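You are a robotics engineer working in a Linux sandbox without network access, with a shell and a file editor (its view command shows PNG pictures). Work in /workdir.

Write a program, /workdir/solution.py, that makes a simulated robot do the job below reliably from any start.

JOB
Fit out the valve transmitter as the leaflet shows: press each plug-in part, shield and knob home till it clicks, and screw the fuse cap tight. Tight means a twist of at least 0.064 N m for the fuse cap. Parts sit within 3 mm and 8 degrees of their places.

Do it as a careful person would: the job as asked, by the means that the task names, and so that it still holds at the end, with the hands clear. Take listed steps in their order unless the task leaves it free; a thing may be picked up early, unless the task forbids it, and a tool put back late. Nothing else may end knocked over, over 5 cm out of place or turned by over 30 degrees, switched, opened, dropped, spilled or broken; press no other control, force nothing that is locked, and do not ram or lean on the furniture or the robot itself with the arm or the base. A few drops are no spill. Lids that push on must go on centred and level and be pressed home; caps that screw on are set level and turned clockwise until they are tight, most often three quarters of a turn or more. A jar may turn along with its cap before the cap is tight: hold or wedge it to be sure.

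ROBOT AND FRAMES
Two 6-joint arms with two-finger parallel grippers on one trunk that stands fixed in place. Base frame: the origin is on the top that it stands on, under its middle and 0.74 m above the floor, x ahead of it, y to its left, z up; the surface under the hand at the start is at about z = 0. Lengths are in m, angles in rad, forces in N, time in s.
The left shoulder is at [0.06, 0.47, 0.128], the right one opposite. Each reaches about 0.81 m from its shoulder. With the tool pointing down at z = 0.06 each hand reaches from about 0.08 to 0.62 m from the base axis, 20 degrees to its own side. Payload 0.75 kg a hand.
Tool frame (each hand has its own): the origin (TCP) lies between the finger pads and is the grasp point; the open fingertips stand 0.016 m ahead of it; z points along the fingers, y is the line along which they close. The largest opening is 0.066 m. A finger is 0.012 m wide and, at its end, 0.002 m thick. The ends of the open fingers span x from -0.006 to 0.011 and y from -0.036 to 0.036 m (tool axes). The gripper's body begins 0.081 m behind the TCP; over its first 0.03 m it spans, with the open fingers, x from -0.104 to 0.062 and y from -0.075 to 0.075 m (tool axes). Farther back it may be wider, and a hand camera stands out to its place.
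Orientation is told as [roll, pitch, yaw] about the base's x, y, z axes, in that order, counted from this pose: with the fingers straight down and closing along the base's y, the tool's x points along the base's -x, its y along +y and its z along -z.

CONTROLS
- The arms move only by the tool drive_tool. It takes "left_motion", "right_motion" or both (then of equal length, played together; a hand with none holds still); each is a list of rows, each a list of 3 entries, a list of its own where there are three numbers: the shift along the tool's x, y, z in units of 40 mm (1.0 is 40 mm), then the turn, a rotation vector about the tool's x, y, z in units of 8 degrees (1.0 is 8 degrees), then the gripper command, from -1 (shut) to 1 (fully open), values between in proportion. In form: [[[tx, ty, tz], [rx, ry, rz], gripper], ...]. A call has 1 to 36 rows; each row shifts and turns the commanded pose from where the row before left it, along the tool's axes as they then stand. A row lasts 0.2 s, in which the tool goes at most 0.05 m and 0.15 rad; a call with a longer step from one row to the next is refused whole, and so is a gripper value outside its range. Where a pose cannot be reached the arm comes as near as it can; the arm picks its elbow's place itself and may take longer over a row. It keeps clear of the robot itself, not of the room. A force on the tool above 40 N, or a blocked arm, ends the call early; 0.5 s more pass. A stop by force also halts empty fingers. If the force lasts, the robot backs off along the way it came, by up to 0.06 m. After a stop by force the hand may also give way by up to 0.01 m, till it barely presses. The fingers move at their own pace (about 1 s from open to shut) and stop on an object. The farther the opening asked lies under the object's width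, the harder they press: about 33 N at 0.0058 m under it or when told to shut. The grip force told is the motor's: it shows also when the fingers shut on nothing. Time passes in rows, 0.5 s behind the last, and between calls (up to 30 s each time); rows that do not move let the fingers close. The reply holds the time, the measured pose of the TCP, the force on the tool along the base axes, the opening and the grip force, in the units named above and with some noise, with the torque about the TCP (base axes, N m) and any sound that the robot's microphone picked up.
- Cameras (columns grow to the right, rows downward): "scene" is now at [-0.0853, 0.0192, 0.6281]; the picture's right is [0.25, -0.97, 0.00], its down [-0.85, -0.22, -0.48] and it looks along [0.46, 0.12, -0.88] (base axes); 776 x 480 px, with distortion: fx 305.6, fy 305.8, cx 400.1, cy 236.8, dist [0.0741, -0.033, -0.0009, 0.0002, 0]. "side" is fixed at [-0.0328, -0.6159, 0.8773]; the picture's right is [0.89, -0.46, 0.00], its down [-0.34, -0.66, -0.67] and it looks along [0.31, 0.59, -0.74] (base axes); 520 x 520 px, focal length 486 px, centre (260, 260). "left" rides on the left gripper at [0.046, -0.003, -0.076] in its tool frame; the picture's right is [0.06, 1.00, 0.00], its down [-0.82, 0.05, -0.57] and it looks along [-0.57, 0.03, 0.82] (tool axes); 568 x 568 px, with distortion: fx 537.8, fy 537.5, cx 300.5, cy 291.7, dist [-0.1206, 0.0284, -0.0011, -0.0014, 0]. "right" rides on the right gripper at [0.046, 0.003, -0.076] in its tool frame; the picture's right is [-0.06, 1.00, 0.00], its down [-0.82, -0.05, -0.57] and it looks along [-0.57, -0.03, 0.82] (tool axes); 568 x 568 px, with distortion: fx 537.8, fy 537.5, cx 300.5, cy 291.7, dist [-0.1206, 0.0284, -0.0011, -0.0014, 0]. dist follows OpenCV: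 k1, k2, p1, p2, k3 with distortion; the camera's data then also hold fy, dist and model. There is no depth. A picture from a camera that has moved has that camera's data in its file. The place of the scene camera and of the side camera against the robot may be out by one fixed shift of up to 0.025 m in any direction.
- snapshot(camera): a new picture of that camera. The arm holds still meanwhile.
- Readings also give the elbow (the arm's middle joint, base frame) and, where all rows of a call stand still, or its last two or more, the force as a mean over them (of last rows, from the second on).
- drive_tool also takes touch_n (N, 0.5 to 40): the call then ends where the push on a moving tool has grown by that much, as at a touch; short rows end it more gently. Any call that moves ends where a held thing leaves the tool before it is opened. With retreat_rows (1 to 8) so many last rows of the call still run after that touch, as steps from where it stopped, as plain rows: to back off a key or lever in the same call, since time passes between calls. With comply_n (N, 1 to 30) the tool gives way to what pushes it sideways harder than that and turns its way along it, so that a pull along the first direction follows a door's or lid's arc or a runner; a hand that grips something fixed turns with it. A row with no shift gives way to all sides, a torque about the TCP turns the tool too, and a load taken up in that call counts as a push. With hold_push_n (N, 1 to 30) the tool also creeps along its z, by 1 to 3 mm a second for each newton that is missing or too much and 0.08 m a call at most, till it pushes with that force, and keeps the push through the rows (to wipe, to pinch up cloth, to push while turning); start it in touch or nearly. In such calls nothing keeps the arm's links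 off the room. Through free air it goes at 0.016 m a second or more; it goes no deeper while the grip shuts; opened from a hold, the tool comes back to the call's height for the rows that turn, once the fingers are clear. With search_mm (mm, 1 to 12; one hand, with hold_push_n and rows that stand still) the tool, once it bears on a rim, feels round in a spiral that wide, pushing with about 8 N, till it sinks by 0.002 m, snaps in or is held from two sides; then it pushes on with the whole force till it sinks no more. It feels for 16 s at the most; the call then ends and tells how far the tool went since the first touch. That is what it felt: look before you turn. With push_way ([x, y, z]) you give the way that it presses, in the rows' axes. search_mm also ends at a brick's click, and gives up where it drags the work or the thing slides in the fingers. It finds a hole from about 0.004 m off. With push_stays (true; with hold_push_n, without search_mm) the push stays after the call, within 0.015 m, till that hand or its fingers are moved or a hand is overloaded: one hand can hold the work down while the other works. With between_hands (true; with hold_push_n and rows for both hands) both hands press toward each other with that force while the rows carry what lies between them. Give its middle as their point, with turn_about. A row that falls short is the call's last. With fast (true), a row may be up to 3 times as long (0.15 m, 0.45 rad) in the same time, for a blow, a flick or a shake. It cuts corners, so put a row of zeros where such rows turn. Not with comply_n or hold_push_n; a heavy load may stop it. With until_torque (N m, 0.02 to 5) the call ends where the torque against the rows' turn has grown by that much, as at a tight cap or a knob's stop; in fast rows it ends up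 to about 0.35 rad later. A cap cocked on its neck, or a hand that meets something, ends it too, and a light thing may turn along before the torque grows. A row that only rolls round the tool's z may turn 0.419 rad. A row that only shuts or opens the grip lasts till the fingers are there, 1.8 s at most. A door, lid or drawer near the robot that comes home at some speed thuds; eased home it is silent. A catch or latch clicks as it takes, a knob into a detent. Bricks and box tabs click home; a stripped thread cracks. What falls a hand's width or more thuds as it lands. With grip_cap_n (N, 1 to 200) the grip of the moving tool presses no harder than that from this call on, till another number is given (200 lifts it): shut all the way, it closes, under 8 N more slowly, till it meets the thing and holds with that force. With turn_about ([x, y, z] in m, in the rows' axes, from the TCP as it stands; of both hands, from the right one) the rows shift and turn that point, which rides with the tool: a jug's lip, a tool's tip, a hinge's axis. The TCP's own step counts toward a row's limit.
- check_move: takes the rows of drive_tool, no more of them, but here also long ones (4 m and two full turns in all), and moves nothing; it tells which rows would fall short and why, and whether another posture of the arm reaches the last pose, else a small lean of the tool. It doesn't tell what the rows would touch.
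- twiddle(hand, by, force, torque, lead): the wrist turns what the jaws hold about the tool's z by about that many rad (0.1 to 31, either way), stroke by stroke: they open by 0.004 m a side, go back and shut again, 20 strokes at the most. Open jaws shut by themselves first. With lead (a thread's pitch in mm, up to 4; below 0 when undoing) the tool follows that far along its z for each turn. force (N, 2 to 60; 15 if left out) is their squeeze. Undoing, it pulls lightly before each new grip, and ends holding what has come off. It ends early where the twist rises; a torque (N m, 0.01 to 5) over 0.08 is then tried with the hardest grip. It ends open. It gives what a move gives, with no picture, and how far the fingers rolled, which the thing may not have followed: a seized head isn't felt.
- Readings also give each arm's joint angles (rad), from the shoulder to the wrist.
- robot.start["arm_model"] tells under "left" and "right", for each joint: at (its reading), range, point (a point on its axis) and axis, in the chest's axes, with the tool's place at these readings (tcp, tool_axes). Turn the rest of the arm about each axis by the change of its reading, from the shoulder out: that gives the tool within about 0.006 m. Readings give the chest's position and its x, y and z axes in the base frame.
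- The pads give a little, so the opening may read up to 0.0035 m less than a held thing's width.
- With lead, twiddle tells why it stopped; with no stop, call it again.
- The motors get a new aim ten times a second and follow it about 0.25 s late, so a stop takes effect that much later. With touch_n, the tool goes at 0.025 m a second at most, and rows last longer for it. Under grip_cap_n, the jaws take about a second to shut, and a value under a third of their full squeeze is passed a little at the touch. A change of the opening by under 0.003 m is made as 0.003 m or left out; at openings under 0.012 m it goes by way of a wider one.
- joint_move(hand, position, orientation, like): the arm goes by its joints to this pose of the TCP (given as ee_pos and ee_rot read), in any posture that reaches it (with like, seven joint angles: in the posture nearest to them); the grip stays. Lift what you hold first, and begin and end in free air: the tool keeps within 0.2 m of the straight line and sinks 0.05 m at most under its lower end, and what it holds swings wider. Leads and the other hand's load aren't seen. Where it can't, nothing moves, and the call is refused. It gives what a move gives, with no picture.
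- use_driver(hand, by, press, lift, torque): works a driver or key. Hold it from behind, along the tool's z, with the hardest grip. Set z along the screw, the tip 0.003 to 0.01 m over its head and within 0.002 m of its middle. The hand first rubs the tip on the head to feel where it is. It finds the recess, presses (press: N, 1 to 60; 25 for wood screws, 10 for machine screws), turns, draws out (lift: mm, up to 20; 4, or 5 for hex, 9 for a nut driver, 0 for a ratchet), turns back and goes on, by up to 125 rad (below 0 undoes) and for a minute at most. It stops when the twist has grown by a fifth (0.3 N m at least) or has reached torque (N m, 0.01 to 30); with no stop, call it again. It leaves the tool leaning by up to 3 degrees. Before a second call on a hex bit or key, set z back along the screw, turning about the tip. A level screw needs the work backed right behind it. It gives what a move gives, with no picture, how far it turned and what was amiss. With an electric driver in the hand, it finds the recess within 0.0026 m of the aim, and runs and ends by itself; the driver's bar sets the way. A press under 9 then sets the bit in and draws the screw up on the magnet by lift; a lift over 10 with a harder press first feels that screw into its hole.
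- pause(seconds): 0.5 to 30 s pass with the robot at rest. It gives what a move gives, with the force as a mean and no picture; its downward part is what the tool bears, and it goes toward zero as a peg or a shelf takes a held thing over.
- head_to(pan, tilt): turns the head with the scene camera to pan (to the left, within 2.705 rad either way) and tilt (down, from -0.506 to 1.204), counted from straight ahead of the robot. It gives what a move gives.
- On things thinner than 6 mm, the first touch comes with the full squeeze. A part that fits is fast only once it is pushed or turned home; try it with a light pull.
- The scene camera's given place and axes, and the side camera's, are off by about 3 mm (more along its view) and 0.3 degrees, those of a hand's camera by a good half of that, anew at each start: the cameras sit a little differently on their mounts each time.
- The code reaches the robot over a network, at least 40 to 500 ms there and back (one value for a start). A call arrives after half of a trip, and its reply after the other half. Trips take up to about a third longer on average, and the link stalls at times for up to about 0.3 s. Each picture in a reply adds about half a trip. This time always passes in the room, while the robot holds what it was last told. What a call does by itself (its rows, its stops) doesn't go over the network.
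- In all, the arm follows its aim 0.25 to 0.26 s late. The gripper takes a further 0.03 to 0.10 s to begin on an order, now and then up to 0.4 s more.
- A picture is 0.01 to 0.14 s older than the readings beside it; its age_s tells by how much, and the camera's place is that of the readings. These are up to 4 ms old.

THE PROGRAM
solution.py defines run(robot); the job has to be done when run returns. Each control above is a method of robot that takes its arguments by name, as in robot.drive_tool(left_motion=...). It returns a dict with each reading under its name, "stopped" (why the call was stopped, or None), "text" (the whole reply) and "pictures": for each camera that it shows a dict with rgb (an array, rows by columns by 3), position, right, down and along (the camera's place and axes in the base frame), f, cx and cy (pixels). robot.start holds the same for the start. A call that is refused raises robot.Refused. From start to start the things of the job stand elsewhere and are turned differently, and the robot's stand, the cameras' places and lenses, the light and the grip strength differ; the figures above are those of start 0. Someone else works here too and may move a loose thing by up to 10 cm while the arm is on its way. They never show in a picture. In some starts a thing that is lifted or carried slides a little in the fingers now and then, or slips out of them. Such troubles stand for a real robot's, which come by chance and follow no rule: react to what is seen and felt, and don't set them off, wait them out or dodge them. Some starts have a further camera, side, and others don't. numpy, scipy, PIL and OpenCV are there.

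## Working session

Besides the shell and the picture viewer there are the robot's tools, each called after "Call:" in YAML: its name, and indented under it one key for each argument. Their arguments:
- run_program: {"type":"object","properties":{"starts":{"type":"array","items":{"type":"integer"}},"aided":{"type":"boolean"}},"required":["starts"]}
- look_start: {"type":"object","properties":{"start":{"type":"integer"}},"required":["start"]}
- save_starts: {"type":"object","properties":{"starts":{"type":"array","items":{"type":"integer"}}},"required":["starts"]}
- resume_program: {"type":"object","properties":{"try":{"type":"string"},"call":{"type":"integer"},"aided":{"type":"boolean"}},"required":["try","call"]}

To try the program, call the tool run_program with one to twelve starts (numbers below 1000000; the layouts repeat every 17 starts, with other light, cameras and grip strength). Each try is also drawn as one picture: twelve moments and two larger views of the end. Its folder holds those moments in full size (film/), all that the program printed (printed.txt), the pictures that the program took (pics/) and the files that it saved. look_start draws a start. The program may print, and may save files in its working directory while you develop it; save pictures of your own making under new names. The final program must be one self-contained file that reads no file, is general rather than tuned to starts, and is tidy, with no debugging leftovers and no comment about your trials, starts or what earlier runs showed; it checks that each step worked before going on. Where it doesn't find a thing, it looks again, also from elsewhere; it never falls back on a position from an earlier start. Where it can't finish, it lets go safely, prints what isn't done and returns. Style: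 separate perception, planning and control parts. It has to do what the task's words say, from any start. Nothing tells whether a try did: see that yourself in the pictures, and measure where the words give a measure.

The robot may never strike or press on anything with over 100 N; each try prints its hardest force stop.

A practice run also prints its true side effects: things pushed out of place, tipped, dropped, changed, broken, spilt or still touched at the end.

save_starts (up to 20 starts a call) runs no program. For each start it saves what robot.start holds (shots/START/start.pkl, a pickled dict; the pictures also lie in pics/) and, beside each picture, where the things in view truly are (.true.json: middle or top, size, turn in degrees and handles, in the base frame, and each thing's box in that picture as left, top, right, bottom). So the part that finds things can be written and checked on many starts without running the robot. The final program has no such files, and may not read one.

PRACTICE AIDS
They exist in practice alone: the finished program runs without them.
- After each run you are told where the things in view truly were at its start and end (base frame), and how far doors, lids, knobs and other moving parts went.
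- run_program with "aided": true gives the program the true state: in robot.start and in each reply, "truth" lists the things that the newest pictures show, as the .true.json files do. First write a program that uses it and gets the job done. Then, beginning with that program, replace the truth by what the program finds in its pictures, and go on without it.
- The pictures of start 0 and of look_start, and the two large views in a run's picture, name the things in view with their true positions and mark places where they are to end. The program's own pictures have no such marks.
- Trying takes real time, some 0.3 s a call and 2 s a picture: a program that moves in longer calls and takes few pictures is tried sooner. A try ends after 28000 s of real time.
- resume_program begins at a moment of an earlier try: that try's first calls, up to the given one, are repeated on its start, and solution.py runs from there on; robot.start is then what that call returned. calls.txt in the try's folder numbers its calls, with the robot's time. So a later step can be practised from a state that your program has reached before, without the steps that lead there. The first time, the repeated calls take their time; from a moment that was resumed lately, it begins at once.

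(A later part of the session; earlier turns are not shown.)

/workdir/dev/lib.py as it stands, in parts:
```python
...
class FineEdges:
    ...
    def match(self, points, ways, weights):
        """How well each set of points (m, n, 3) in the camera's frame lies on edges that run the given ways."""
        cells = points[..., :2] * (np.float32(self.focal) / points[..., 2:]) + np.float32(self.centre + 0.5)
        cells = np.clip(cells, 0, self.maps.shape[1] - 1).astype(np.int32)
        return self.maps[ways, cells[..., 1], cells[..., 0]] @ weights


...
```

```bash
cd /workdir; cat src/u_handle.py
```

```text
# ======================================================================
# Control: taking a part up and putting it down
# ======================================================================

FULL_GRIP = 200
FORCE_STEP, FIRM_FORCE, HOME_FORCE, PRESS_FORCE = 3, 15, 24, 36
# The push that a part gets at its rim. More would twist it in the fingers, or slew it against the valve that it covers.
RIM_FORCES = dict.fromkeys(KINDS, 6) | {"relay": 15, "shield": 3} | {name + " crystal": 9 for name in CRYSTAL_COLOURS}
GIVE = 0.4      # the share of a sideways miss that is left to the socket's guidance at each step
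# Where to aim, try by try, while a part lands on its rim: along the way that it can slide in the fingers.
AIMS = np.array([0, 0, 2, -2, 4, -4]) * MM


def press_home(crew, planner, part):
    """Presses on top of a part that stands in its seat; says whether it clicked."""
    side, tool = planner.pressing(part) or (None, None)
    if side is None:
        return False
    arm, above = crew.arms[side], shift(z=0.025) @ tool
    crew.park(OTHER_SIDE[side])
    crew.travel(side, arm.kinematics.joints(above))
    arm.open_to(PRESSES[part.kind.name][1] * MM)
    arm.relax()
    arm.go_straight(shift(z=0.007) @ tool, 0.15, True)
    arm.settle(shift(z=0.007) @ tool, np.array([0, 0, FINGER[0, 0]]))
    arm.go_straight(shift(z=0.001) @ tool, 0.11)
    trace("   press", side, tool[:3, :3] * 100)
    clicks, force, height = arm.clicks, 0, arm.miss(tool, np.zeros(3))[Z]
    while arm.clicks <= clicks and force <= PRESS_FORCE and height > -0.008:
        if arm.push(shift(z=height - 0.0015) @ tool, part.pose[:3, 3], force):
            break
        before, height = height, arm.miss(tool, np.zeros(3))[Z]
        trace("   press", force, arm.miss(tool, np.zeros(3)) * 1e3, np.array(arm.reply[side + "_force"]))
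        force += 2 * FORCE_STEP * (before - height < 0.001)
    arm.ease_off()
    arm.go_straight(above, 0.25)
    return arm.clicks > clicks


def nudge_part(crew, planner, nudge):
    """Pushes a part along the table and looks where it has got to."""
    arm, hover = crew.arms[nudge.side], shift(z=0.012) @ nudge.tool
    planner.setbacks.append((nudge.side, nudge.tool))
    crew.park(OTHER_SIDE[nudge.side])
    arm.open_to(nudge.opening)
    crew.travel(nudge.side, arm.kinematics.joints(shift(z=0.03) @ nudge.tool))
    arm.relax()
    arm.go_straight(hover, 0.2, True)
    arm.settle(hover, tries=3)
    for step in (0 * nudge.run, nudge.run) if is_near(arm.tool, hover, 0.004, 0.05) else ():
        if arm.go_straight(shift(*step) @ nudge.tool, 0.11):
            break
        trace("   nudge", arm.miss(nudge.tool, np.zeros(3)) * 1e3, np.array(arm.reply[nudge.side + "_force"]))
    share = np.clip(arm.miss(nudge.tool, np.zeros(3))[:3] @ nudge.run / NUDGE_LENGTH ** 2 - 0.2, 0, 1)
    arm.go_straight(shift(z=0.03) @ arm.tool, 0.2)
    nudge.part.pose = shift(*share * nudge.run) @ nudge.part.pose
    crew.examine(nudge.part)


class Handling:
    """Carries out one move."""

    def __init__(self, crew, planner, move):
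        self.crew, self.bench, self.planner, self.move = crew, crew.bench, planner, move
        self.side, self.arm, self.part, self.kind = move.side, crew.arms[move.side], move.part, move.part.kind
        self.hold, self.earlier_clicks = None, crew.unexplained_clicks()

    def carry_out(self):
        try:
            tool = self.find_grasp()
            if tool is not None:
                self.take(tool)
                self.deliver()
        except Trouble:
            self.back_out()
            raise

    def fail(self, tool, reason):
        self.planner.setbacks.append((self.side, tool))
        raise Trouble(reason % self.kind.name)

    def go(self, tool, load=NO_LOAD, without=()):
        goal = self.arm.kinematics.joints(tool)
        if np.isnan(goal).any():
            raise Trouble("the %s arm does not reach" % self.side)
        self.crew.travel(self.side, goal, load, without)

    def rise(self, height, pace=0.3):
        self.arm.go_straight(shift(z=height) @ self.arm.tool, pace)

    # ---- taking up

    def last_look(self, screens):
        """A picture of the part from just before the grasp, or else from elsewhere; in a list."""
        move, expected = self.move, self.move.start.pose
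        view = view_before_grasp(self.crew.space(self.side, (), 0.0), self.bench.calibration.mounts[self.side],
                                 expected @ move.grasp, move.start.rise, self.part.middle, move.start.opening)
        if view:
            posture, opening = view
            self.crew.park(OTHER_SIDE[self.side])
            self.arm.open_to(min(self.arm.opening, opening))
            try:
                self.crew.travel(self.side, posture)
            except Trouble:
                self.fail(expected @ move.grasp, "there is no way to the %s")
            self.arm.open_to(opening)
            picture = self.crew.snap(self.side)
            if len(edge_samples(picture, self.kind.outline, expected, screens)[0]) >= 25:
                return [picture]
        return self.crew.look_closely(self.part.middle, UP, screens)

    def find_grasp(self):
        """Gives the tool pose for the grasp, or None if the part is not as the plan took it to be."""
        move, part, expected = self.move, self.part, self.move.start.pose
        screens, part.pose = self.bench.screens_round(part), expected
        pictures = self.last_look(screens)
        if not pictures:
            self.fail(expected @ move.grasp, "there is no view of the %s")
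        pose, evidence = track(pictures[0], part, screens)
        score = likeness(self.kind, pictures, [pose], screens)
        trace("   before grasp", evidence, score, to_vector(inverse(expected) @ pose) * 1e3)
        trace("PIC", "pre", pictures, [(self.kind.outline, pose)])
        is_clear = evidence > LEAST_EVIDENCE and score > LEAST_SCORE / 2
        if is_clear:
            part.pose = pose if part.posture == "racked" else slid_to(part, pose)
        if is_clear and part.posture == "lying" and part.certainty < 1:
            is_clear = right_way_round(part, pictures, screens)[1] > -0.08
        if not is_clear:
            self.crew.examine(part, pictures)
            if part not in self.bench.parts:
                return None
            pose = pose if is_near(pose, part.pose, 0.0025, 0.05) else part.pose
        return pose @ move.grasp if is_near(expected @ move.grasp, pose @ move.grasp, 0.004, 0.09) else None

    def take(self, tool):
        arm, start = self.arm, self.move.start
        self.crew.park(OTHER_SIDE[self.side])
        above = start.raised(tool)
        arm.open_to(min(arm.opening, start.opening))
        try:
            if not is_near(arm.tool, above, 0.008, 0.15):
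                self.go(above)
        except Trouble:
            self.fail(tool, "there is no way to the %s")
        arm.open_to(start.opening)
        arm.relax()
        for height, pace in ((max(start.rise - 0.009, 0.014), 0.3), (0.014, 0.2), (0.005, 0.15), (0.0, 0.1)):
            station = start.raised(tool, height)
            stopped = arm.go_straight(station, pace, height > 0.02)
            if height > 0.02:
                arm.settle(station, tolerance=0.0012, tries=3)
            if stopped or arm.miss(station, np.zeros(3))[Z] > 0.0035:
                arm.go_straight(above, 0.3)
                self.fail(tool, "the fingers do not get down to the %s")
        arm.settle(tool, tolerance=0.0013, tries=2)
        before = arm.tool
        arm.set_grip(0, grip_cap_n=FULL_GRIP)
        trace("   shut", arm.opening * 1e3, self.move.width * 1e3, (before - tool)[:3, 3] * 1e3, (arm.tool - tool)[:3, 3] * 1e3)
        if not self.move.width - 0.0045 < arm.opening < self.move.width + 0.002:
            self.leave(above)
            if self.part.misses > 2:
                self.bench.write_off(self.part)
            self.fail(tool, "the fingers have missed the %s")
        guesses = [inverse(self.move.grasp @ inverse(tool) @ moment) for moment in (before, arm.tool)]
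        picture = self.crew.snap(self.side)
        hold = Hold(self.kind, picture, arm.tool, guesses)
        trace("PIC", "ref", [picture], [(self.kind.outline, arm.tool @ hold.pose)])
        could_be_moved = self.part.posture != "racked" and not self.part.misses
        if could_be_moved and is_gripped_amiss(self.kind, picture, arm.tool, arm.tool @ hold.pose):
            self.leave(above)
            raise Trouble("the %s has been moved" % self.kind.name)
        self.hold, self.part.seat = hold, None
        if start.way[:2].any():
            self.rise(0.006, 0.15)
        arm.go_straight(above, 0.25)
        self.check_hold()

    def leave(self, above):
        """Goes back up from a grasp that has failed."""
        self.arm.set_grip(self.move.start.opening)
        self.arm.go_straight(above, 0.3)
        self.part.misses += 1

    @property
    def held_pose(self):
        return self.arm.tool @ self.hold.pose

    def is_holding(self):
        return self.hold is not None and self.arm.opening > self.move.width - 0.0055

    def has_clicked(self):
        return self.crew.unexplained_clicks() > self.earlier_clicks

    def has_loosened_another(self):
        return self.crew.unexplained_clicks() < self.earlier_clicks

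    def check_hold(self, was_pushed=False):
        """Sees how the part sits in the fingers now; gives the picture."""
        if not self.is_holding():
            raise Trouble("the %s has slipped out of the fingers" % self.kind.name)
        picture = self.crew.snap(self.side)
        self.hold.follow(picture, self.arm.tool, was_pushed)
        trace("PIC", "held", [picture], [(self.kind.outline, self.held_pose)])
        return picture

    # ---- putting down

    def tool_over(self, pose, height):
        return shift(z=height) @ pose @ inverse(self.hold.pose)

    def height_over(self, pose):
        return self.held_pose[Z, 3] - pose[Z, 3]

    def head_for(self, places):
        """Plans anew, for the best of the places that the present hold suits, or else for the table."""
        grasp = inverse(self.hold.pose)
        move = self.planner.redirect(self.move, grasp, places) or self.planner.way_to_table(self.move, grasp)
        if move is None:
            raise Trouble("there is nowhere to put the %s" % self.kind.name)
        self.move = move

    def bring_over(self, was_pushed=False):
        """Carries the part to above its place; gives the picture taken there."""
        picture = None
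        for _ in range(5):
            if not is_near(self.move.grasp, inverse(self.hold.pose), 0.003, 0.07):
                trace("   ADAPT", to_vector(inverse(self.move.grasp) @ inverse(self.hold.pose)) * 1e3)
                self.head_for([self.move.place])
            elif picture:
                return picture
            end, lift = self.move.end.pose, self.move.place.lift
            try:
                self.go(self.tool_over(end, lift + 0.016 if lift else LEAST_RISE),
                        part_balls(self.kind, self.hold.pose), [self.part])
            except Trouble:
                if self.is_holding():
                    self.fail(self.tool_over(end, 0), "the %s does not get to its place")
            picture = self.check_hold(was_pushed and picture is None)
        raise Trouble("the %s keeps sliding in the fingers" % self.kind.name)

    def deliver(self):
        misses, outcome = 0, None
        while misses < len(AIMS):
            picture = self.bring_over(outcome is not None)
            place, target = self.move.place, self.move.end.pose
            self.arm.relax()
            if not place.lift:
                return self.set_down(target)
            aside = AIMS[misses] * unit(np.cross(self.arm.tool[:3, Y], UP))
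            aim = shift(*aside) @ self.chassis_error(picture) @ target
            outcome = self.lower_in(aim, place, RIM_FORCES[self.kind.name] + FORCE_STEP * (misses > 0))
            trace("   OUTCOME", outcome, target[:3, 3] * 1e3)
            if outcome == "home":
                return self.let_go(target, place.posture, place.seat)
            if outcome == "silent":
                self.part.misfits[place.seat] += 1
                others = self.planner.seats_for(self.part)
                if place.seat in others:
                    return self.press_in(target, place.seat)
                self.hold.pose = inverse(self.arm.tool) @ shift(z=-min(self.height_over(target), 0)) @ self.held_pose
                self.head_for([self.planner.seat_place(seat) for seat in others])
            self.rise(place.lift + 0.016 - self.height_over(target), 0.2)
            if outcome == "astray" or self.has_loosened_another():
                break
            misses = {"blocked": misses + 1, "stopped short": misses + 3, "silent": 0}[outcome]
        self.part.certainty = 0
        self.fail(self.tool_over(self.move.end.pose, 0), "the %s does not go in")

    def chassis_error(self, picture):
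        """By how much the chassis shows away from where it is thought to be, round the place."""
        screens = [(part.kind.outline, part.pose) for part in self.bench.parts if part.seat]
        screens.append((self.kind.outline, self.held_pose))
        chassis, target = self.bench.chassis, self.move.end.pose
        fit = fit_outline(picture, CHASSIS_OUTLINE, chassis, [0.0007] * 3 + [0.002] * 3, (3, 2, 1.5, 1), screens)
        error = (fit.pose @ inverse(chassis) @ target - target)[:2, 3]
        trace("   chassis", error * 1e3, fit.agreement, fit.count)
        sound = self.move.place.seat and fit.count > 100 and fit.agreement > 0.6 and np.linalg.norm(error) < 0.002
        return shift(*error) if sound else np.eye(4)

    def set_down(self, target):
        for height, pace in ((0.02, 0.3), (0.008, 0.2), (0.0, 0.1)):
            stopped = self.arm.go_straight(self.tool_over(target, height), pace, height > 0.01)
            if stopped or self.height_over(target) > max(height + 0.004, 0.007):
                self.rise(LEAST_RISE - height)
                self.fail(self.tool_over(target, 0), "something is under the %s")
        miss = (self.held_pose - target)[:2, 3]
        resting = shift(*miss, -target[Z, 3] + resting_pose(self.kind, self.move.place.posture)[Z, 3]) @ target
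        self.arm.ease_off()
        self.let_go(resting, self.move.place.posture)

    def lower_to_rim(self, target, rim, lift):
        """Brings the part down to just over the rim that it has to pass; says whether it got there."""
        for height in np.linspace(rim, lift, int((lift - rim) / 0.011) + 1)[::-1] + 0.003:
            tool = self.tool_over(target, height)
            if self.arm.go_straight(tool, 0.15, True) or self.height_over(target) > height + 0.007:
                return False
            self.arm.settle(tool, self.hold.pose[:3, 3], tries=5 if height < rim + 0.004 else 1)
            if self.height_over(target) > height + 0.004:
                return False
        trace("   hover", to_vector(inverse(target) @ self.held_pose) * 1e3)
        return True

    def lower_in(self, target, place, rim_force):
        """Lowers the part into its socket or hole, and pushes if it is to click.

        The outcome is "home"; "stopped short" of the rim; "blocked" at it; "silent": down, but without its click;
        or "astray": the hand has gone past the seat's depth without meeting it.
        """
        arm, seat = self.arm, place.seat
        rim = seat.depth if seat else place.lift - self.kind.pins * MM
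        if not self.lower_to_rim(target, rim, place.lift):
            return "stopped short"
        clicks = bool(seat and seat.clicks)
        enough, home_force = 0.0015, HOME_FORCE + FORCE_STEP * self.part.misfits[seat]
        if self.kind.name == "cooler":
            # It is let go as soon as it is on its valve, which a hand leaning on it would lever out of its socket.
            enough, rim_force = rim - 0.0035, 0
        force, height, is_down, aim = 0, self.height_over(target), False, target
        while force <= (home_force if is_down else rim_force) and height > (-0.012 if clicks else enough):
            if force == 0 and height > enough + 0.001 * clicks + 0.0005:
                step = 0.006 if height > rim else 0.009
                arm.go_straight(self.tool_over(aim, max(height - step, enough - 0.0015 * (not clicks))), 0.11)
            else:
                arm.push(self.tool_over(aim, height - 0.0015), aim[:3, 3], force)
            before, height = height, self.height_over(target)
            trace("   sink", force, to_vector(inverse(target) @ self.held_pose) * 1e3, np.array(arm.reply[self.side + "_force"]))
            slides = is_down and force > FIRM_FORCE and before - height > 0.0015
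            is_down = clicks and height < rim - 0.003
            if slides or not self.is_holding() or is_down and self.has_clicked() or clicks and self.has_loosened_another():
                break
            force += FORCE_STEP * (before - height < 0.001)
            if height < rim:
                aim = shift(*GIVE * (self.held_pose - aim)[:2, 3]) @ aim
        arm.ease_off()
        if self.has_clicked() if clicks else height < enough + 0.001:
            return "home"
        if not is_down or self.has_loosened_another():
            return "blocked"
        return "silent" if force >= FIRM_FORCE else "astray"

    def press_in(self, pose, seat):
        """Leaves the part in its seat and presses on its top, which takes more force than a grip can pass on."""
        self.let_go(pose, "racked", seat)
        if self.has_clicked() or press_home(self.crew, self.planner, self.part):
            self.part.posture = "fitted"
        else:
            self.part.certainty = 0

    def let_go(self, pose, posture, seat=None):
        self.arm.set_grip(self.move.end.opening)
        self.hold = None
        self.part.pose, self.part.posture, self.part.seat = pose, posture, seat
        self.rise(self.move.end.rise)
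        trace("   let go")

    def back_out(self):
        """After trouble: puts down what the hand still holds, or notes where it was lost."""
        if self.hold is None:
            return
        for _ in range(3):
            if not self.is_holding():
                break
            try:
                self.head_for([])
                self.bring_over()
                return self.set_down(self.move.end.pose)
            except Trouble:
                continue
        for _ in range(6 if self.is_holding() else 0):
            lower = shift(z=-0.007) @ self.arm.tool
            if self.arm.go_straight(lower, 0.11) or self.arm.miss(lower, np.zeros(3))[Z] > 0.005:
                break
        self.arm.ease_off()
        self.bench.lose(self.part, self.arm.tool[:3, 3])
        self.arm.set_grip(self.move.width + 0.008)
        self.rise(0.02)
```

```bash
cd /workdir; cat src/t_crew.py src/v_cap.py
```

```text
# ======================================================================
# Control: moving about and looking
# ======================================================================

TRAVEL_HEIGHT = 0.026


class Trouble(Exception):
    """A step did not work out."""


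class Crew:
    """Both arms, with their cameras, at the bench."""

    def __init__(self, robot):
        self.robot = robot
        self.bench = Bench()
        self.arms = {side: Arm(robot, side) for side in SIDES}
        self.last_pictures = {}

    def space(self, side, without=(), height=None, other_q=None):
        """An arm's free space; unless told otherwise it keeps above whatever may lie on the table unseen."""
        arm, other = self.arms[side], self.arms[OTHER_SIDE[side]]
        if height is None:
            height = TRAVEL_HEIGHT if self.bench.surveyed else UNKNOWN_HEIGHT
        return FreeSpace(arm.kinematics, arm.offsets, height, self.bench.solids(without), other.q if other_q is None else other_q)

    def travel(self, side, goal, load=NO_LOAD, without=()):
        arm = self.arms[side]
        opening = arm.opening
        for _ in range(3):
            space = self.space(side, without)
            start = np.clip(arm.q, space.low + 0.002, space.high - 0.002)
            corners = PathFinder(space, start, goal, arm.opening, load).find()
            if corners is None:
                raise Trouble("no free way for the %s arm" % side)
            stopped = arm.follow(np.concatenate([joint_line(a, b) for a, b in zip(corners, corners[1:])]))
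            trace("travel", side, len(corners), stopped, (arm.q - goal) * 1e3)
            if len(load) and arm.opening < opening - 0.004:
                raise Trouble("the %s hand has lost its load" % side)
            if not stopped and np.abs(arm.q - goal).max() < 0.04:
                return
            arm.relax()
        raise Trouble("the %s arm does not get through" % side)

    def park(self, side):
        if joint_distance(self.arms[side].q, PARKED[side]) > 0.15:
            self.travel(side, PARKED[side])

    def snap(self, side):
        arm, reply = self.arms[side], self.robot.snapshot(camera=side)
        arm.listen(reply)
        picture = Picture(reply["pictures"][side], side, arm.read_q, arm.opening)
        self.bench.calibration.place(picture)
        self.bench.note_table_colour(picture)
        self.last_pictures[side] = picture
        return picture

    def tour(self, side, postures):
        """Takes a picture in each of the postures that the arm gets to."""
        pictures = []
        for q in nearest_first(self.arms[side].q, postures):
            try:
                self.park(OTHER_SIDE[side])
                self.travel(side, q)
                self.arms[side].open_to(FULL_OPENING)
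                pictures.append(self.snap(side))
            except Trouble:
                continue
        return pictures

    def head_picture(self, pan, tilt):
        self.robot.head_to(pan=pan, tilt=tilt)
        return Picture(self.robot.snapshot(camera="scene")["pictures"]["scene"])

    def find_fixtures(self):
        """Finds the chassis and the leaflet with the head's camera."""
        mounts = {side: inverse(arm.read_pose) @ camera_pose(self.robot.start["pictures"][side])
                  for side, arm in self.arms.items()}
        for side, arm in self.arms.items():
            arm.relax()
            self.park(side)
        for pan, tilt in ((0.04, 0.85), (0.25, 0.95), (-0.2, 0.75), (0.0, 1.05)):
            picture = self.head_picture(pan, tilt)
            chassis = find_chassis(picture)
            if chassis is None:
                continue
            anchor_head_picture(picture, chassis)
            leaflet = find_leaflet(picture, chassis)
            if leaflet is not None:
                self.bench.calibration, self.bench.leaflet = Calibration(mounts, chassis), leaflet
                return
        raise Trouble("the transmitter and its leaflet are not to be seen")

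    def calibrate(self):
        """Looks at the chassis from many sides to learn where the hands really are; gives the pictures."""
        bench, pictures, lacking = self.bench, [], SIDES
        leaflet_from_chassis = inverse(bench.chassis) @ bench.leaflet
        for _ in range(3):
            for side in lacking:
                taken = [PARKED[side]] + [picture.read_q for picture in pictures if picture.side == side]
                self.park(OTHER_SIDE[side])
                views = calibration_views(self.space(side), bench.calibration.mounts[side], bench.chassis, 9, taken)
                pictures += self.tour(side, views)
            agreeing = bench.calibration.learn(pictures)
            trace("calibration", agreeing, to_vector(bench.chassis) * 1e3, bench.calibration.numbers[3:] * 1e3)
            lacking = [side for side in SIDES if agreeing[side] < 7]
            if not lacking:
                bench.leaflet = bench.chassis @ leaflet_from_chassis
                for side, arm in self.arms.items():
                    arm.offsets, arm.kinematics = bench.calibration.offsets[side], bench.calibration.kinematics[side]
                return pictures
        raise Trouble("the hand cameras do not agree on where the transmitter is")

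    def scan(self, points, times, earlier=()):
        """Takes pictures from above until each of the points has been seen so many times."""
        bench, views, sights = self.bench, [], []
        wanted = np.full(len(points), times)
        for picture in earlier:
            wanted -= in_sight(picture, picture.pose[None], points, bench.screens())[0]
        targets = np.unique(np.round(points[:, :2] / 0.08), axis=0) * 0.08
        cameras = np.concatenate([camera_ring((x, y, 0), (0.33,), (0, 20), 4, 6) for x, y in targets])
        for side in SIDES:
            space = self.space(side, (), UNKNOWN_HEIGHT, PARKED[OTHER_SIDE[side]])
            own = cameras[cameras[:, Y, 3] * np.sign(SHOULDER[side][Y]) > -0.05]
            poses, postures = reachable_views(space, bench.calibration.mounts[side], own)
            views += [(pose, (side, q)) for pose, q in zip(poses, postures)]
            lens = self.last_pictures[side]
            lens.opening = FULL_OPENING
            lens.block_fingers(bench.calibration.mounts[side])
            sights.append(in_sight(lens, poses, points, bench.screens()))
        chosen = covering_views(views, np.concatenate(sights), wanted, 8)
        order = sorted(SIDES, key=lambda side: -joint_distance(self.arms[side].q, PARKED[side]))
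        return [picture for side in order for picture in self.tour(side, [q for s, q in chosen if s == side])]

    def look_closely(self, point, direction, screens):
        """A close picture of a point from about a direction, in a list; empty if none can be had."""
        spaces = [self.space(side, (), UNKNOWN_HEIGHT, PARKED[OTHER_SIDE[side]]) for side in SIDES]
        postures = {side: arm.q for side, arm in self.arms.items()}
        view = close_view(spaces, self.bench.calibration.mounts, point, direction, screens, postures)
        return self.tour(view[0], [view[1]]) if view else []

    def examine(self, part, earlier=()):
        """Looks closely at a part from two sides, to see whether it is there and which end is its foot."""
        screens, pictures = self.bench.screens_round(part), list(earlier)
        ways = unit((part.middle - self.bench.chassis[:3, 3]) * (1, 1, 0)) if part.is_upright else part.pose[:3, Z]
        for height, way in ((-0.002, -1), ((part.kind.height + 2) * MM, 1)):
            end = part.middle if part.is_upright else (part.pose @ (0, 0, height, 1))[:3]
            direction = unit(way * ways + (0.8 if part.kind.name == "shield" else 2) * UP)
            pictures += self.look_closely(end, direction, screens)
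        seen, lead = relocate(part, pictures, screens), 1
        if seen.score < SURE_SCORE and part.posture != "racked":
            rival = find_near(part, pictures, self.bench)
            seen = rival if rival.score > seen.score + 0.15 else seen
        if seen.posture != "racked" and (seen.posture != "standing" or part.kind.lies or part.certainty == 0):
            seen, lead = right_way_round(seen, pictures, screens)
        trace("PIC", "examine", pictures, [(part.kind.outline, seen.pose), (part.kind.marks, seen.pose)])
        trace("   examine", part.kind.name, seen.score, len(pictures))
        if seen.score < LEAST_SCORE:
            self.bench.write_off(part)
        else:
            part.pose, part.posture, part.score, part.certainty = seen.pose, seen.posture, 1.0, min(2 * abs(lead), 1)

    def is_seated(self, part):
        """Looks whether a part stands where it should on the chassis."""
        screens = self.bench.screens_round(part)
        for bearing in (np.pi, 2.0, -2.0):
            pictures = self.look_closely(part.top, unit(spin(Z, bearing)[:3, X] + UP), screens)
            prior = pose_prior(part.kind, part.pose, part.pose, (0.001, 0.001, 0.002, 0.03, 0.03, 0.03))
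            pose, seen = fit_views(pictures, part.kind.outline, part.pose, prior, (3, 2, 1.4, 1), screens)
            score = likeness(part.kind, pictures, seen, screens)
            trace("PIC", "seated", pictures, [(part.kind.outline, pose)])
            trace("   seated", part.kind.name, score, to_vector(inverse(part.pose) @ pose) * 1e3)
            if score > LEAST_SCORE and is_near(part.pose, pose, 0.0028, 0.12):
                return True
        return False

    def unexplained_clicks(self):
        """How many more latches have been heard to take than there are parts known to be latched."""
        latched = sum(part.posture == "fitted" and part.seat.clicks for part in self.bench.parts)
        return sum(arm.clicks for arm in self.arms.values()) - latched

    def search(self, around=None, earlier=()):
        """Looks for the parts that are lacking near a point; without one, takes stock of the whole table afresh."""
        bench = self.bench
        points = bench.open_table(0.02)
        if around is None:
            bench.parts = [part for part in bench.parts if part.posture in ("fitted", "racked")]
            bench.surveyed = False
        else:
            points = points[np.linalg.norm((points - around)[:, :2], axis=1) < 0.17]
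        pictures = list(earlier) + self.scan(points, 2, earlier)
        view = TopView(pictures, points.min(0) - 0.02, points.max(0) + 0.02, bench.screens())
        for any_posture in (False, True) if earlier else (True,):
            bench.parts += find_parts(view, pictures, bench, any_posture)
        bench.surveyed = True
        for part in bench.loose_parts():
            if part.score < SURE_SCORE:
                self.examine(part)
        trace("search", around, len(pictures), dict(bench.lacking()), [(p.kind.name, p.posture, round(p.score, 2)) for p in bench.loose_parts()])

    def search_fixtures(self, kind, around=None):
        """Looks for a part that is lacking on top of the racks and the chassis, near a point or all over."""
        bench, screens = self.bench, self.bench.screens_round(None)
        for low, high in RACKS + [FOOTPRINT]:
            grid = np.meshgrid(*[np.arange(a + 5, b, 15) for a, b in zip(low[:2], high[:2])], high[Z] + 8)
            points = move_points(bench.chassis, np.stack(grid, -1).reshape(-1, 3) * MM)
            if around is not None:
                points = points[np.linalg.norm((points - around)[:, :2], axis=1) < 0.08]
            if len(points) and kind.name in bench.lacking():
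                pictures = self.scan(points, 5)
                view = TopView(pictures, points.min(0) - 0.025, points.max(0) + 0.025, screens, points[0, Z] - 0.008)
                part = find_askew(kind, view, pictures, bench)
                if part:
                    trace("PIC", "askew", pictures, [(part.kind.outline, part.pose), (part.kind.marks, part.pose)])
                    bench.parts.append(part)
                    self.examine(part, best_pictures(pictures, part.middle, screens, 2))
                    part.certainty = 0


# ======================================================================
# Control: screwing the fuse cap tight
# ======================================================================

CAP_GRIP = 20
CAP_HOLD = 0.031
CAP_STEP = 0.15
CAP_PUSH = 2
CAP_STROKES = 6
# The twist as it is read, with the wrist's own friction in it, at which the cap is well past tight.
TIGHT_TWIST = 0.17


def cap_stroke(space, cap, opening):
    """The posture with the hand straight above the cap, and the range through which the wrist can roll there."""
    q = space.kinematics.joints(cap.pose @ shift(z=CAP_HOLD) @ FINGERS_DOWN)
    rolls = np.arange(-2.85, 2.86, 0.05)
    postures = np.c_[np.tile(q[:5], (len(rolls), 1)), rolls]
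    free = np.r_[False, space.clearance(postures, opening) > 0, False]
    starts, ends = np.flatnonzero(free[1:] & ~free[:-1]), np.flatnonzero(free[:-1] & ~free[1:])
    if not len(starts):
        return q, 0.0, 0.0
    longest = (ends - starts).argmax()
    return q, rolls[starts[longest]], rolls[ends[longest] - 1]


def turn_cap(arm, q, last_roll, axis):
    """Rolls the wrist on from a posture, bearing down lightly; gives the angle turned and whether the cap is tight."""
    first_roll, twists = q[5], [0.0]
    while q[5] + CAP_STEP < last_roll:
        tool = arm.kinematics.tool(q) @ spin(Z, CAP_STEP)
        tool[Z, 3] = arm.tool[Z, 3] - 0.0003
        q = arm.kinematics.joints(tool)
        if arm.push(tool, axis, CAP_PUSH, rolling=True):
            break
        twists.append(arm.reply[arm.side + "_torque"][Z])
        if twists[-1] > TIGHT_TWIST and twists[-1] + twists[-2] > 1.6 * TIGHT_TWIST:
            trace("   twists", np.array(twists) * 100)
            return q[5] - first_roll, True
    trace("   twists", np.array(twists) * 100)
    return q[5] - first_roll, False


def tighten_cap(crew, cap):
    """Turns the cap clockwise, stroke by stroke, until it is found tight again on a fresh grip; says whether it was."""
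    opening = HOLDS["fuse cap"][2][0] * MM + 0.007
    strokes = {side: cap_stroke(crew.space(side, [cap], 0.0, PARKED[OTHER_SIDE[side]]), cap, opening) for side in SIDES}
    side = max(SIDES, key=lambda s: strokes[s][2] - strokes[s][1])
    arm, (q, first_roll, last_roll) = crew.arms[side], strokes[side]
    trace("cap stroke", side, first_roll, last_roll)
    if last_roll - first_roll < 1:
        raise Trouble("there is no room to turn the fuse cap")
    start = arm.kinematics.tool(np.r_[q[:5], first_roll])
    crew.park(OTHER_SIDE[side])
    arm.open_to(opening)
    was_tight = False
    for _ in range(int(CAP_STROKES * 5.7 / (last_roll - first_roll))):
        crew.travel(side, arm.kinematics.joints(shift(z=0.03) @ start))
        arm.relax()
        arm.go_straight(start, 0.2, True)
        arm.settle(start, np.array([0, 0, 0.008]), 0.0007)
        arm.set_grip(0, grip_cap_n=CAP_GRIP)
        if abs(arm.opening - opening + 0.0085) > 0.003:
            arm.set_grip(opening, grip_cap_n=FULL_GRIP)
            arm.go_straight(shift(z=0.03) @ arm.tool, 0.3)
            break
        turned, tight = turn_cap(arm, arm.kinematics.joints(start), last_roll, cap.pose[:3, 3])
        arm.ease_off()
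        arm.set_grip(opening, grip_cap_n=FULL_GRIP)
        arm.go_straight(shift(z=0.03) @ arm.tool, 0.3)
        if tight and was_tight and turned < 1:
            return True
        was_tight = tight
    return False
```

```bash
cd /workdir; grep -n "class Part" -A45 src/*.py | head -90; cat dev/sub.py
```

```text
src/e_parts.py:159:class Part:
src/e_parts.py-160-    kind: Kind
src/e_parts.py-161-    pose: np.ndarray
src/e_parts.py-162-    posture: str
src/e_parts.py-163-    score: float = 0.0
src/e_parts.py-164-    certainty: float = 1.0  # how well its foot is known from its top
src/e_parts.py-165-    seat: "Seat" = None     # where it stands on the chassis, if it does
src/e_parts.py-166-    misses: int = 0         # how often the fingers have shut on its place in vain
src/e_parts.py-167-    misfits: Counter = field(default_factory=Counter)       # how often each seat has failed to take it
src/e_parts.py-168-
src/e_parts.py-169-    @property
src/e_parts.py-170-    def middle(self):
src/e_parts.py-171-        return (self.pose @ (0, 0, self.kind.height / 2 * MM, 1))[:3]
src/e_parts.py-172-
src/e_parts.py-173-    @property
src/e_parts.py-174-    def top(self):
src/e_parts.py-175-        return (self.pose @ (0, 0, self.kind.height * MM, 1))[:3]
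src/e_parts.py-176-
src/e_parts.py-177-    @property
src/e_parts.py-178-    def is_upright(self):
src/e_parts.py-179-        return abs(self.pose[Z, Z]) > 0.7
src/e_parts.py-180-
src/e_parts.py-181-    def solids(self):
src/e_parts.py-182-        return part_solids(self.kind, self.pose)
src/e_parts.py-183-
src/e_parts.py-184-    def overlaps(self, other):
src/e_parts.py-185-        """Whether the two could not both be there."""
src/e_parts.py-186-        small, big = sorted((self, other), key=lambda part: part.kind.bulk)
src/e_parts.py-187-        spine = move_points(small.pose, np.linspace(0.1, 0.8, 7)[:, None] * (0, 0, small.kind.height * MM))
src/e_parts.py-188-        return big.solids()[0].distance(spine).min() - min(small.kind.half) * MM < -0.004
src/e_parts.py-189-
src/e_parts.py-190-
src/e_parts.py-191-# Where the fingers may hold each kind: from height, to height, and the widths there along y and along x.
src/e_parts.py-192-HOLDS = {"coil": (3, 58, (31, 31)), "output valve": (28, 73, (36, 36)), "cooler": (2, 18, (25.8, 25.8)),
src/e_parts.py-193-         "small valve": (3, 37, (21, 21)), "shield": (2, 59, (31, 31)), "relay": (2, 36, (28, 28)),
src/e_parts.py-194-         "fuse": (2, 37, (10, 10)), "fuse cap": (3, 31, (25.5, 25.5)), "knob": (5, 21, (23.5, 23.5))}
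src/e_parts.py-195-HOLDS |= {name + " crystal": (1, 23, (19, 9)) for name in CRYSTAL_COLOURS}
src/e_parts.py-196-# Where the fingertips press on each kind from above: the height, and the opening between them.
src/e_parts.py-197-PRESSES = {"coil": (60, 12), "output valve": (85, 14), "cooler": (18, 12), "small valve": (45, 9), "shield": (59.5, 18),
src/e_parts.py-198-           "relay": (37, 12), "knob": (21, 12)} | {name + " crystal": (24, 0) for name in CRYSTAL_COLOURS}
src/e_parts.py-199-# Kinds whose members look alike, though each may latch on one of their seats only.
src/e_parts.py-200-PAIRED = ("shield", "knob")
src/e_parts.py-201-
src/e_parts.py-202-
src/e_parts.py-203-@dataclass(eq=False)
src/e_parts.py-204-class Seat:
def path(f):return f if f.startswith('/') else '/workdir/src/'+f+('' if f.endswith('.py') else '.py')
def sub(f,a,b,c=1):
    p=path(f)
    s=open(p).read();assert s.count(a)>=1,(f,a);open(p,'w').write(s.replace(a,b) if c==0 else s.replace(a,b,c))
def cut(f,a,b,new):
    p=path(f);s=open(p).read();i=s.index(a);j=s.index(b,i) if b else len(s);open(p,'w').write(s[:i]+new+s[j:])
```

```bash
cd /workdir; export OMP_NUM_THREADS=1 OPENBLAS_NUM_THREADS=1; cat dev/t15.py | head -40; grep -h "slide" runs/04[12]_start*/out.txt | awk '{print}' | grep -v "slide 0.0 \[0. 0.\]" | head -5
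```

```text
from truth import *
import time,sys
np.set_printoptions(precision=2,suppress=True,linewidth=200)
for name in sys.argv[1:]:
    (b,P),s=any_bench(name);t=time.time();pts=b.open_table(0.02)
    tv=TopView(P,pts.min(0)-.02,pts.max(0)+.02,b.screens());T=truth(s)
    for ap in (False,True):b.parts+=find_parts(tv,P,b,ap)
    D=pickle.load(open(f'/workdir/tmp/d{s}.pkl','rb'))[0];out=[]
    for c in b.parts:
        o=min([d for d in D if d.kind.name==c.kind.name],key=lambda d:np.linalg.norm(d.middle-c.middle),default=None)
        e=1e3*np.linalg.norm((o.middle-c.middle)[:2]) if o else 999;flip=o is not None and o.pose[:3,2]@c.pose[:3,2]<0.5
        if e>9 or flip and c.kind.name!='shield' or c.score<SURE_SCORE:out.append('%s %s s%.2f c%.2f%s%s'%(c.kind.name,c.posture[:2],c.score,c.certainty,' FAR%d %s'%(e,(c.middle*1e3).round()) if e>9 else '',' FLIP'*bool(flip)))
    print(name,len(b.parts),dict(b.lacking()),'%.0fs'%(time.time()-t),'unsure',sum(c.certainty<.2 for c in b.parts),out,flush=True)
    pickle.dump([(p.kind.name,p.pose,p.posture,p.score,p.certainty) for p in b.parts],open('/workdir/tmp/f%s.pkl'%name,'wb'))
   slide 0.0 [0.5 0.5] 0.443 0.317 0.443 down [-0.6  0.8]
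   slide -1.5 [ 3.5 -1.5] 0.252 0.069 0.27 down [-0.6  0.8]
   slide -3.0 [-0.5  1. ] 0.353 0.195 0.353 down [-0.5  0.9]
   slide 0.0 [ 0.  -0.5] 0.44 0.388 0.44 down [0.4 0.9]
   slide -3.0 [0. 1.] 0.361 0.226 0.361 down [0.6 0.8]
```

```bash
cd /workdir; export OMP_NUM_THREADS=1 OPENBLAS_NUM_THREADS=1; cat > tmp/s.py <<'E'
import re,glob,numpy as np
for f in sorted(glob.glob('runs/04[12]_start*/out.txt')):
    L=open(f).read().split('\n');kind=''
    for i,l in enumerate(L):
        if 'MOVE' in l: kind=l[:60]
        m=re.match(r'\s+slide (\S+) \[\s*(\S+)\s+(\S+)\s*\] (\S+) (\S+) (\S+)',l)
        if m:
            t,a,b,s,u,mx=map(float,m.groups())
            if np.hypot(a,b)>1.6 or abs(t)>3.1: print(f[5:17],t,a,b,s,u,'ratio %.2f'%(u/s),l.split('down')[1],'PUSH' if any('OUTCOME' in x for x in L[i-4:i]) else '',kind[5:32])
E
python tmp/s.py; (cd dev; python t15.py 0 5 & python t15.py 10 14; wait)
```

```text
041_start18/ -1.5 3.5 -1.5 0.252 0.069 ratio 0.27  [-0.6  0.8] PUSH #602 t=1362.6 shield lying 
041_start19/ 3.0 -1.0 1.5 0.394 0.328 ratio 0.83  [-0.3  0.9] PUSH #945 t=2179.8 red crystal r
041_start37/ 0.0 2.5 -3.0 0.347 0.276 ratio 0.80  [-0.6  0.8] PUSH #397 t=954.2 shield lying [
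041_start49/ 1.5 0.5 2.0 0.539 0.288 ratio 0.53  [-0.9  0.4]  #500 t=1328.1 shield lying 
041_start50/ -1.5 -1.0 2.5 0.288 0.185 ratio 0.64  [0.1 1. ]  #179 t=469.6 small valve ly
041_start50/ 0.0 2.0 1.0 0.539 -0.024 ratio -0.04  [-0.8  0.6] PUSH #401 t=947.2 shield lying [
041_start50/ 0.0 -3.0 6.5 0.384 -0.018 ratio -0.05  [-0.4  0.9]  #486 t=1106.8 shield lying 
041_start50/ 0.0 -2.5 3.0 0.263 0.203 ratio 0.77  [0.9 0.4] PUSH #486 t=1106.8 shield lying 
041_start99/ -1.5 0.5 3.0 0.126 0.009 ratio 0.07  [0.8 0.6]  #298 t=684.8 small valve ly
041_start99/ 4.5 0.0 0.0 0.369 0.194 ratio 0.53  [-0.2  1. ]  #650 t=1406.7 relay lying [
042_start105 -4.5 -2.0 5.5 0.258 0.105 ratio 0.41  [0.2 1. ]  #943 t=2207.3 yellow crysta
042_start105 0.0 -1.0 4.0 0.242 0.121 ratio 0.50  [-0.1  1. ]  #999 t=2348.0 blue crystal 
042_start106 1.5 -3.0 2.0 0.34 0.026 ratio 0.08  [0.7 0.7] PUSH #437 t=1056.4 shield lying 
042_start106 -1.5 -1.5 4.0 0.314 0.204 ratio 0.65  [-0.6  0.8]  #587 t=1348.2 relay lying [
042_start107 3.0 -3.5 2.5 0.427 -0.003 ratio -0.01  [0.7 0.7] PUSH #402 t=1034.0 shield lying 
042_start107 3.0 -3.5 3.0 0.393 0.054 ratio 0.14  [0.7 0.7] PUSH #459 t=1148.7 shield lying 
0 19 {} 37s unsure 5 ['shield ly s0.70 c0.00 FLIP']
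10 19 {} 43s unsure 6 []
5 19 {} 41s unsure 4 ['cooler st s1.11 c1.00 FAR225 [129. 149.   9.]']
14 19 {} 40s unsure 5 []
```

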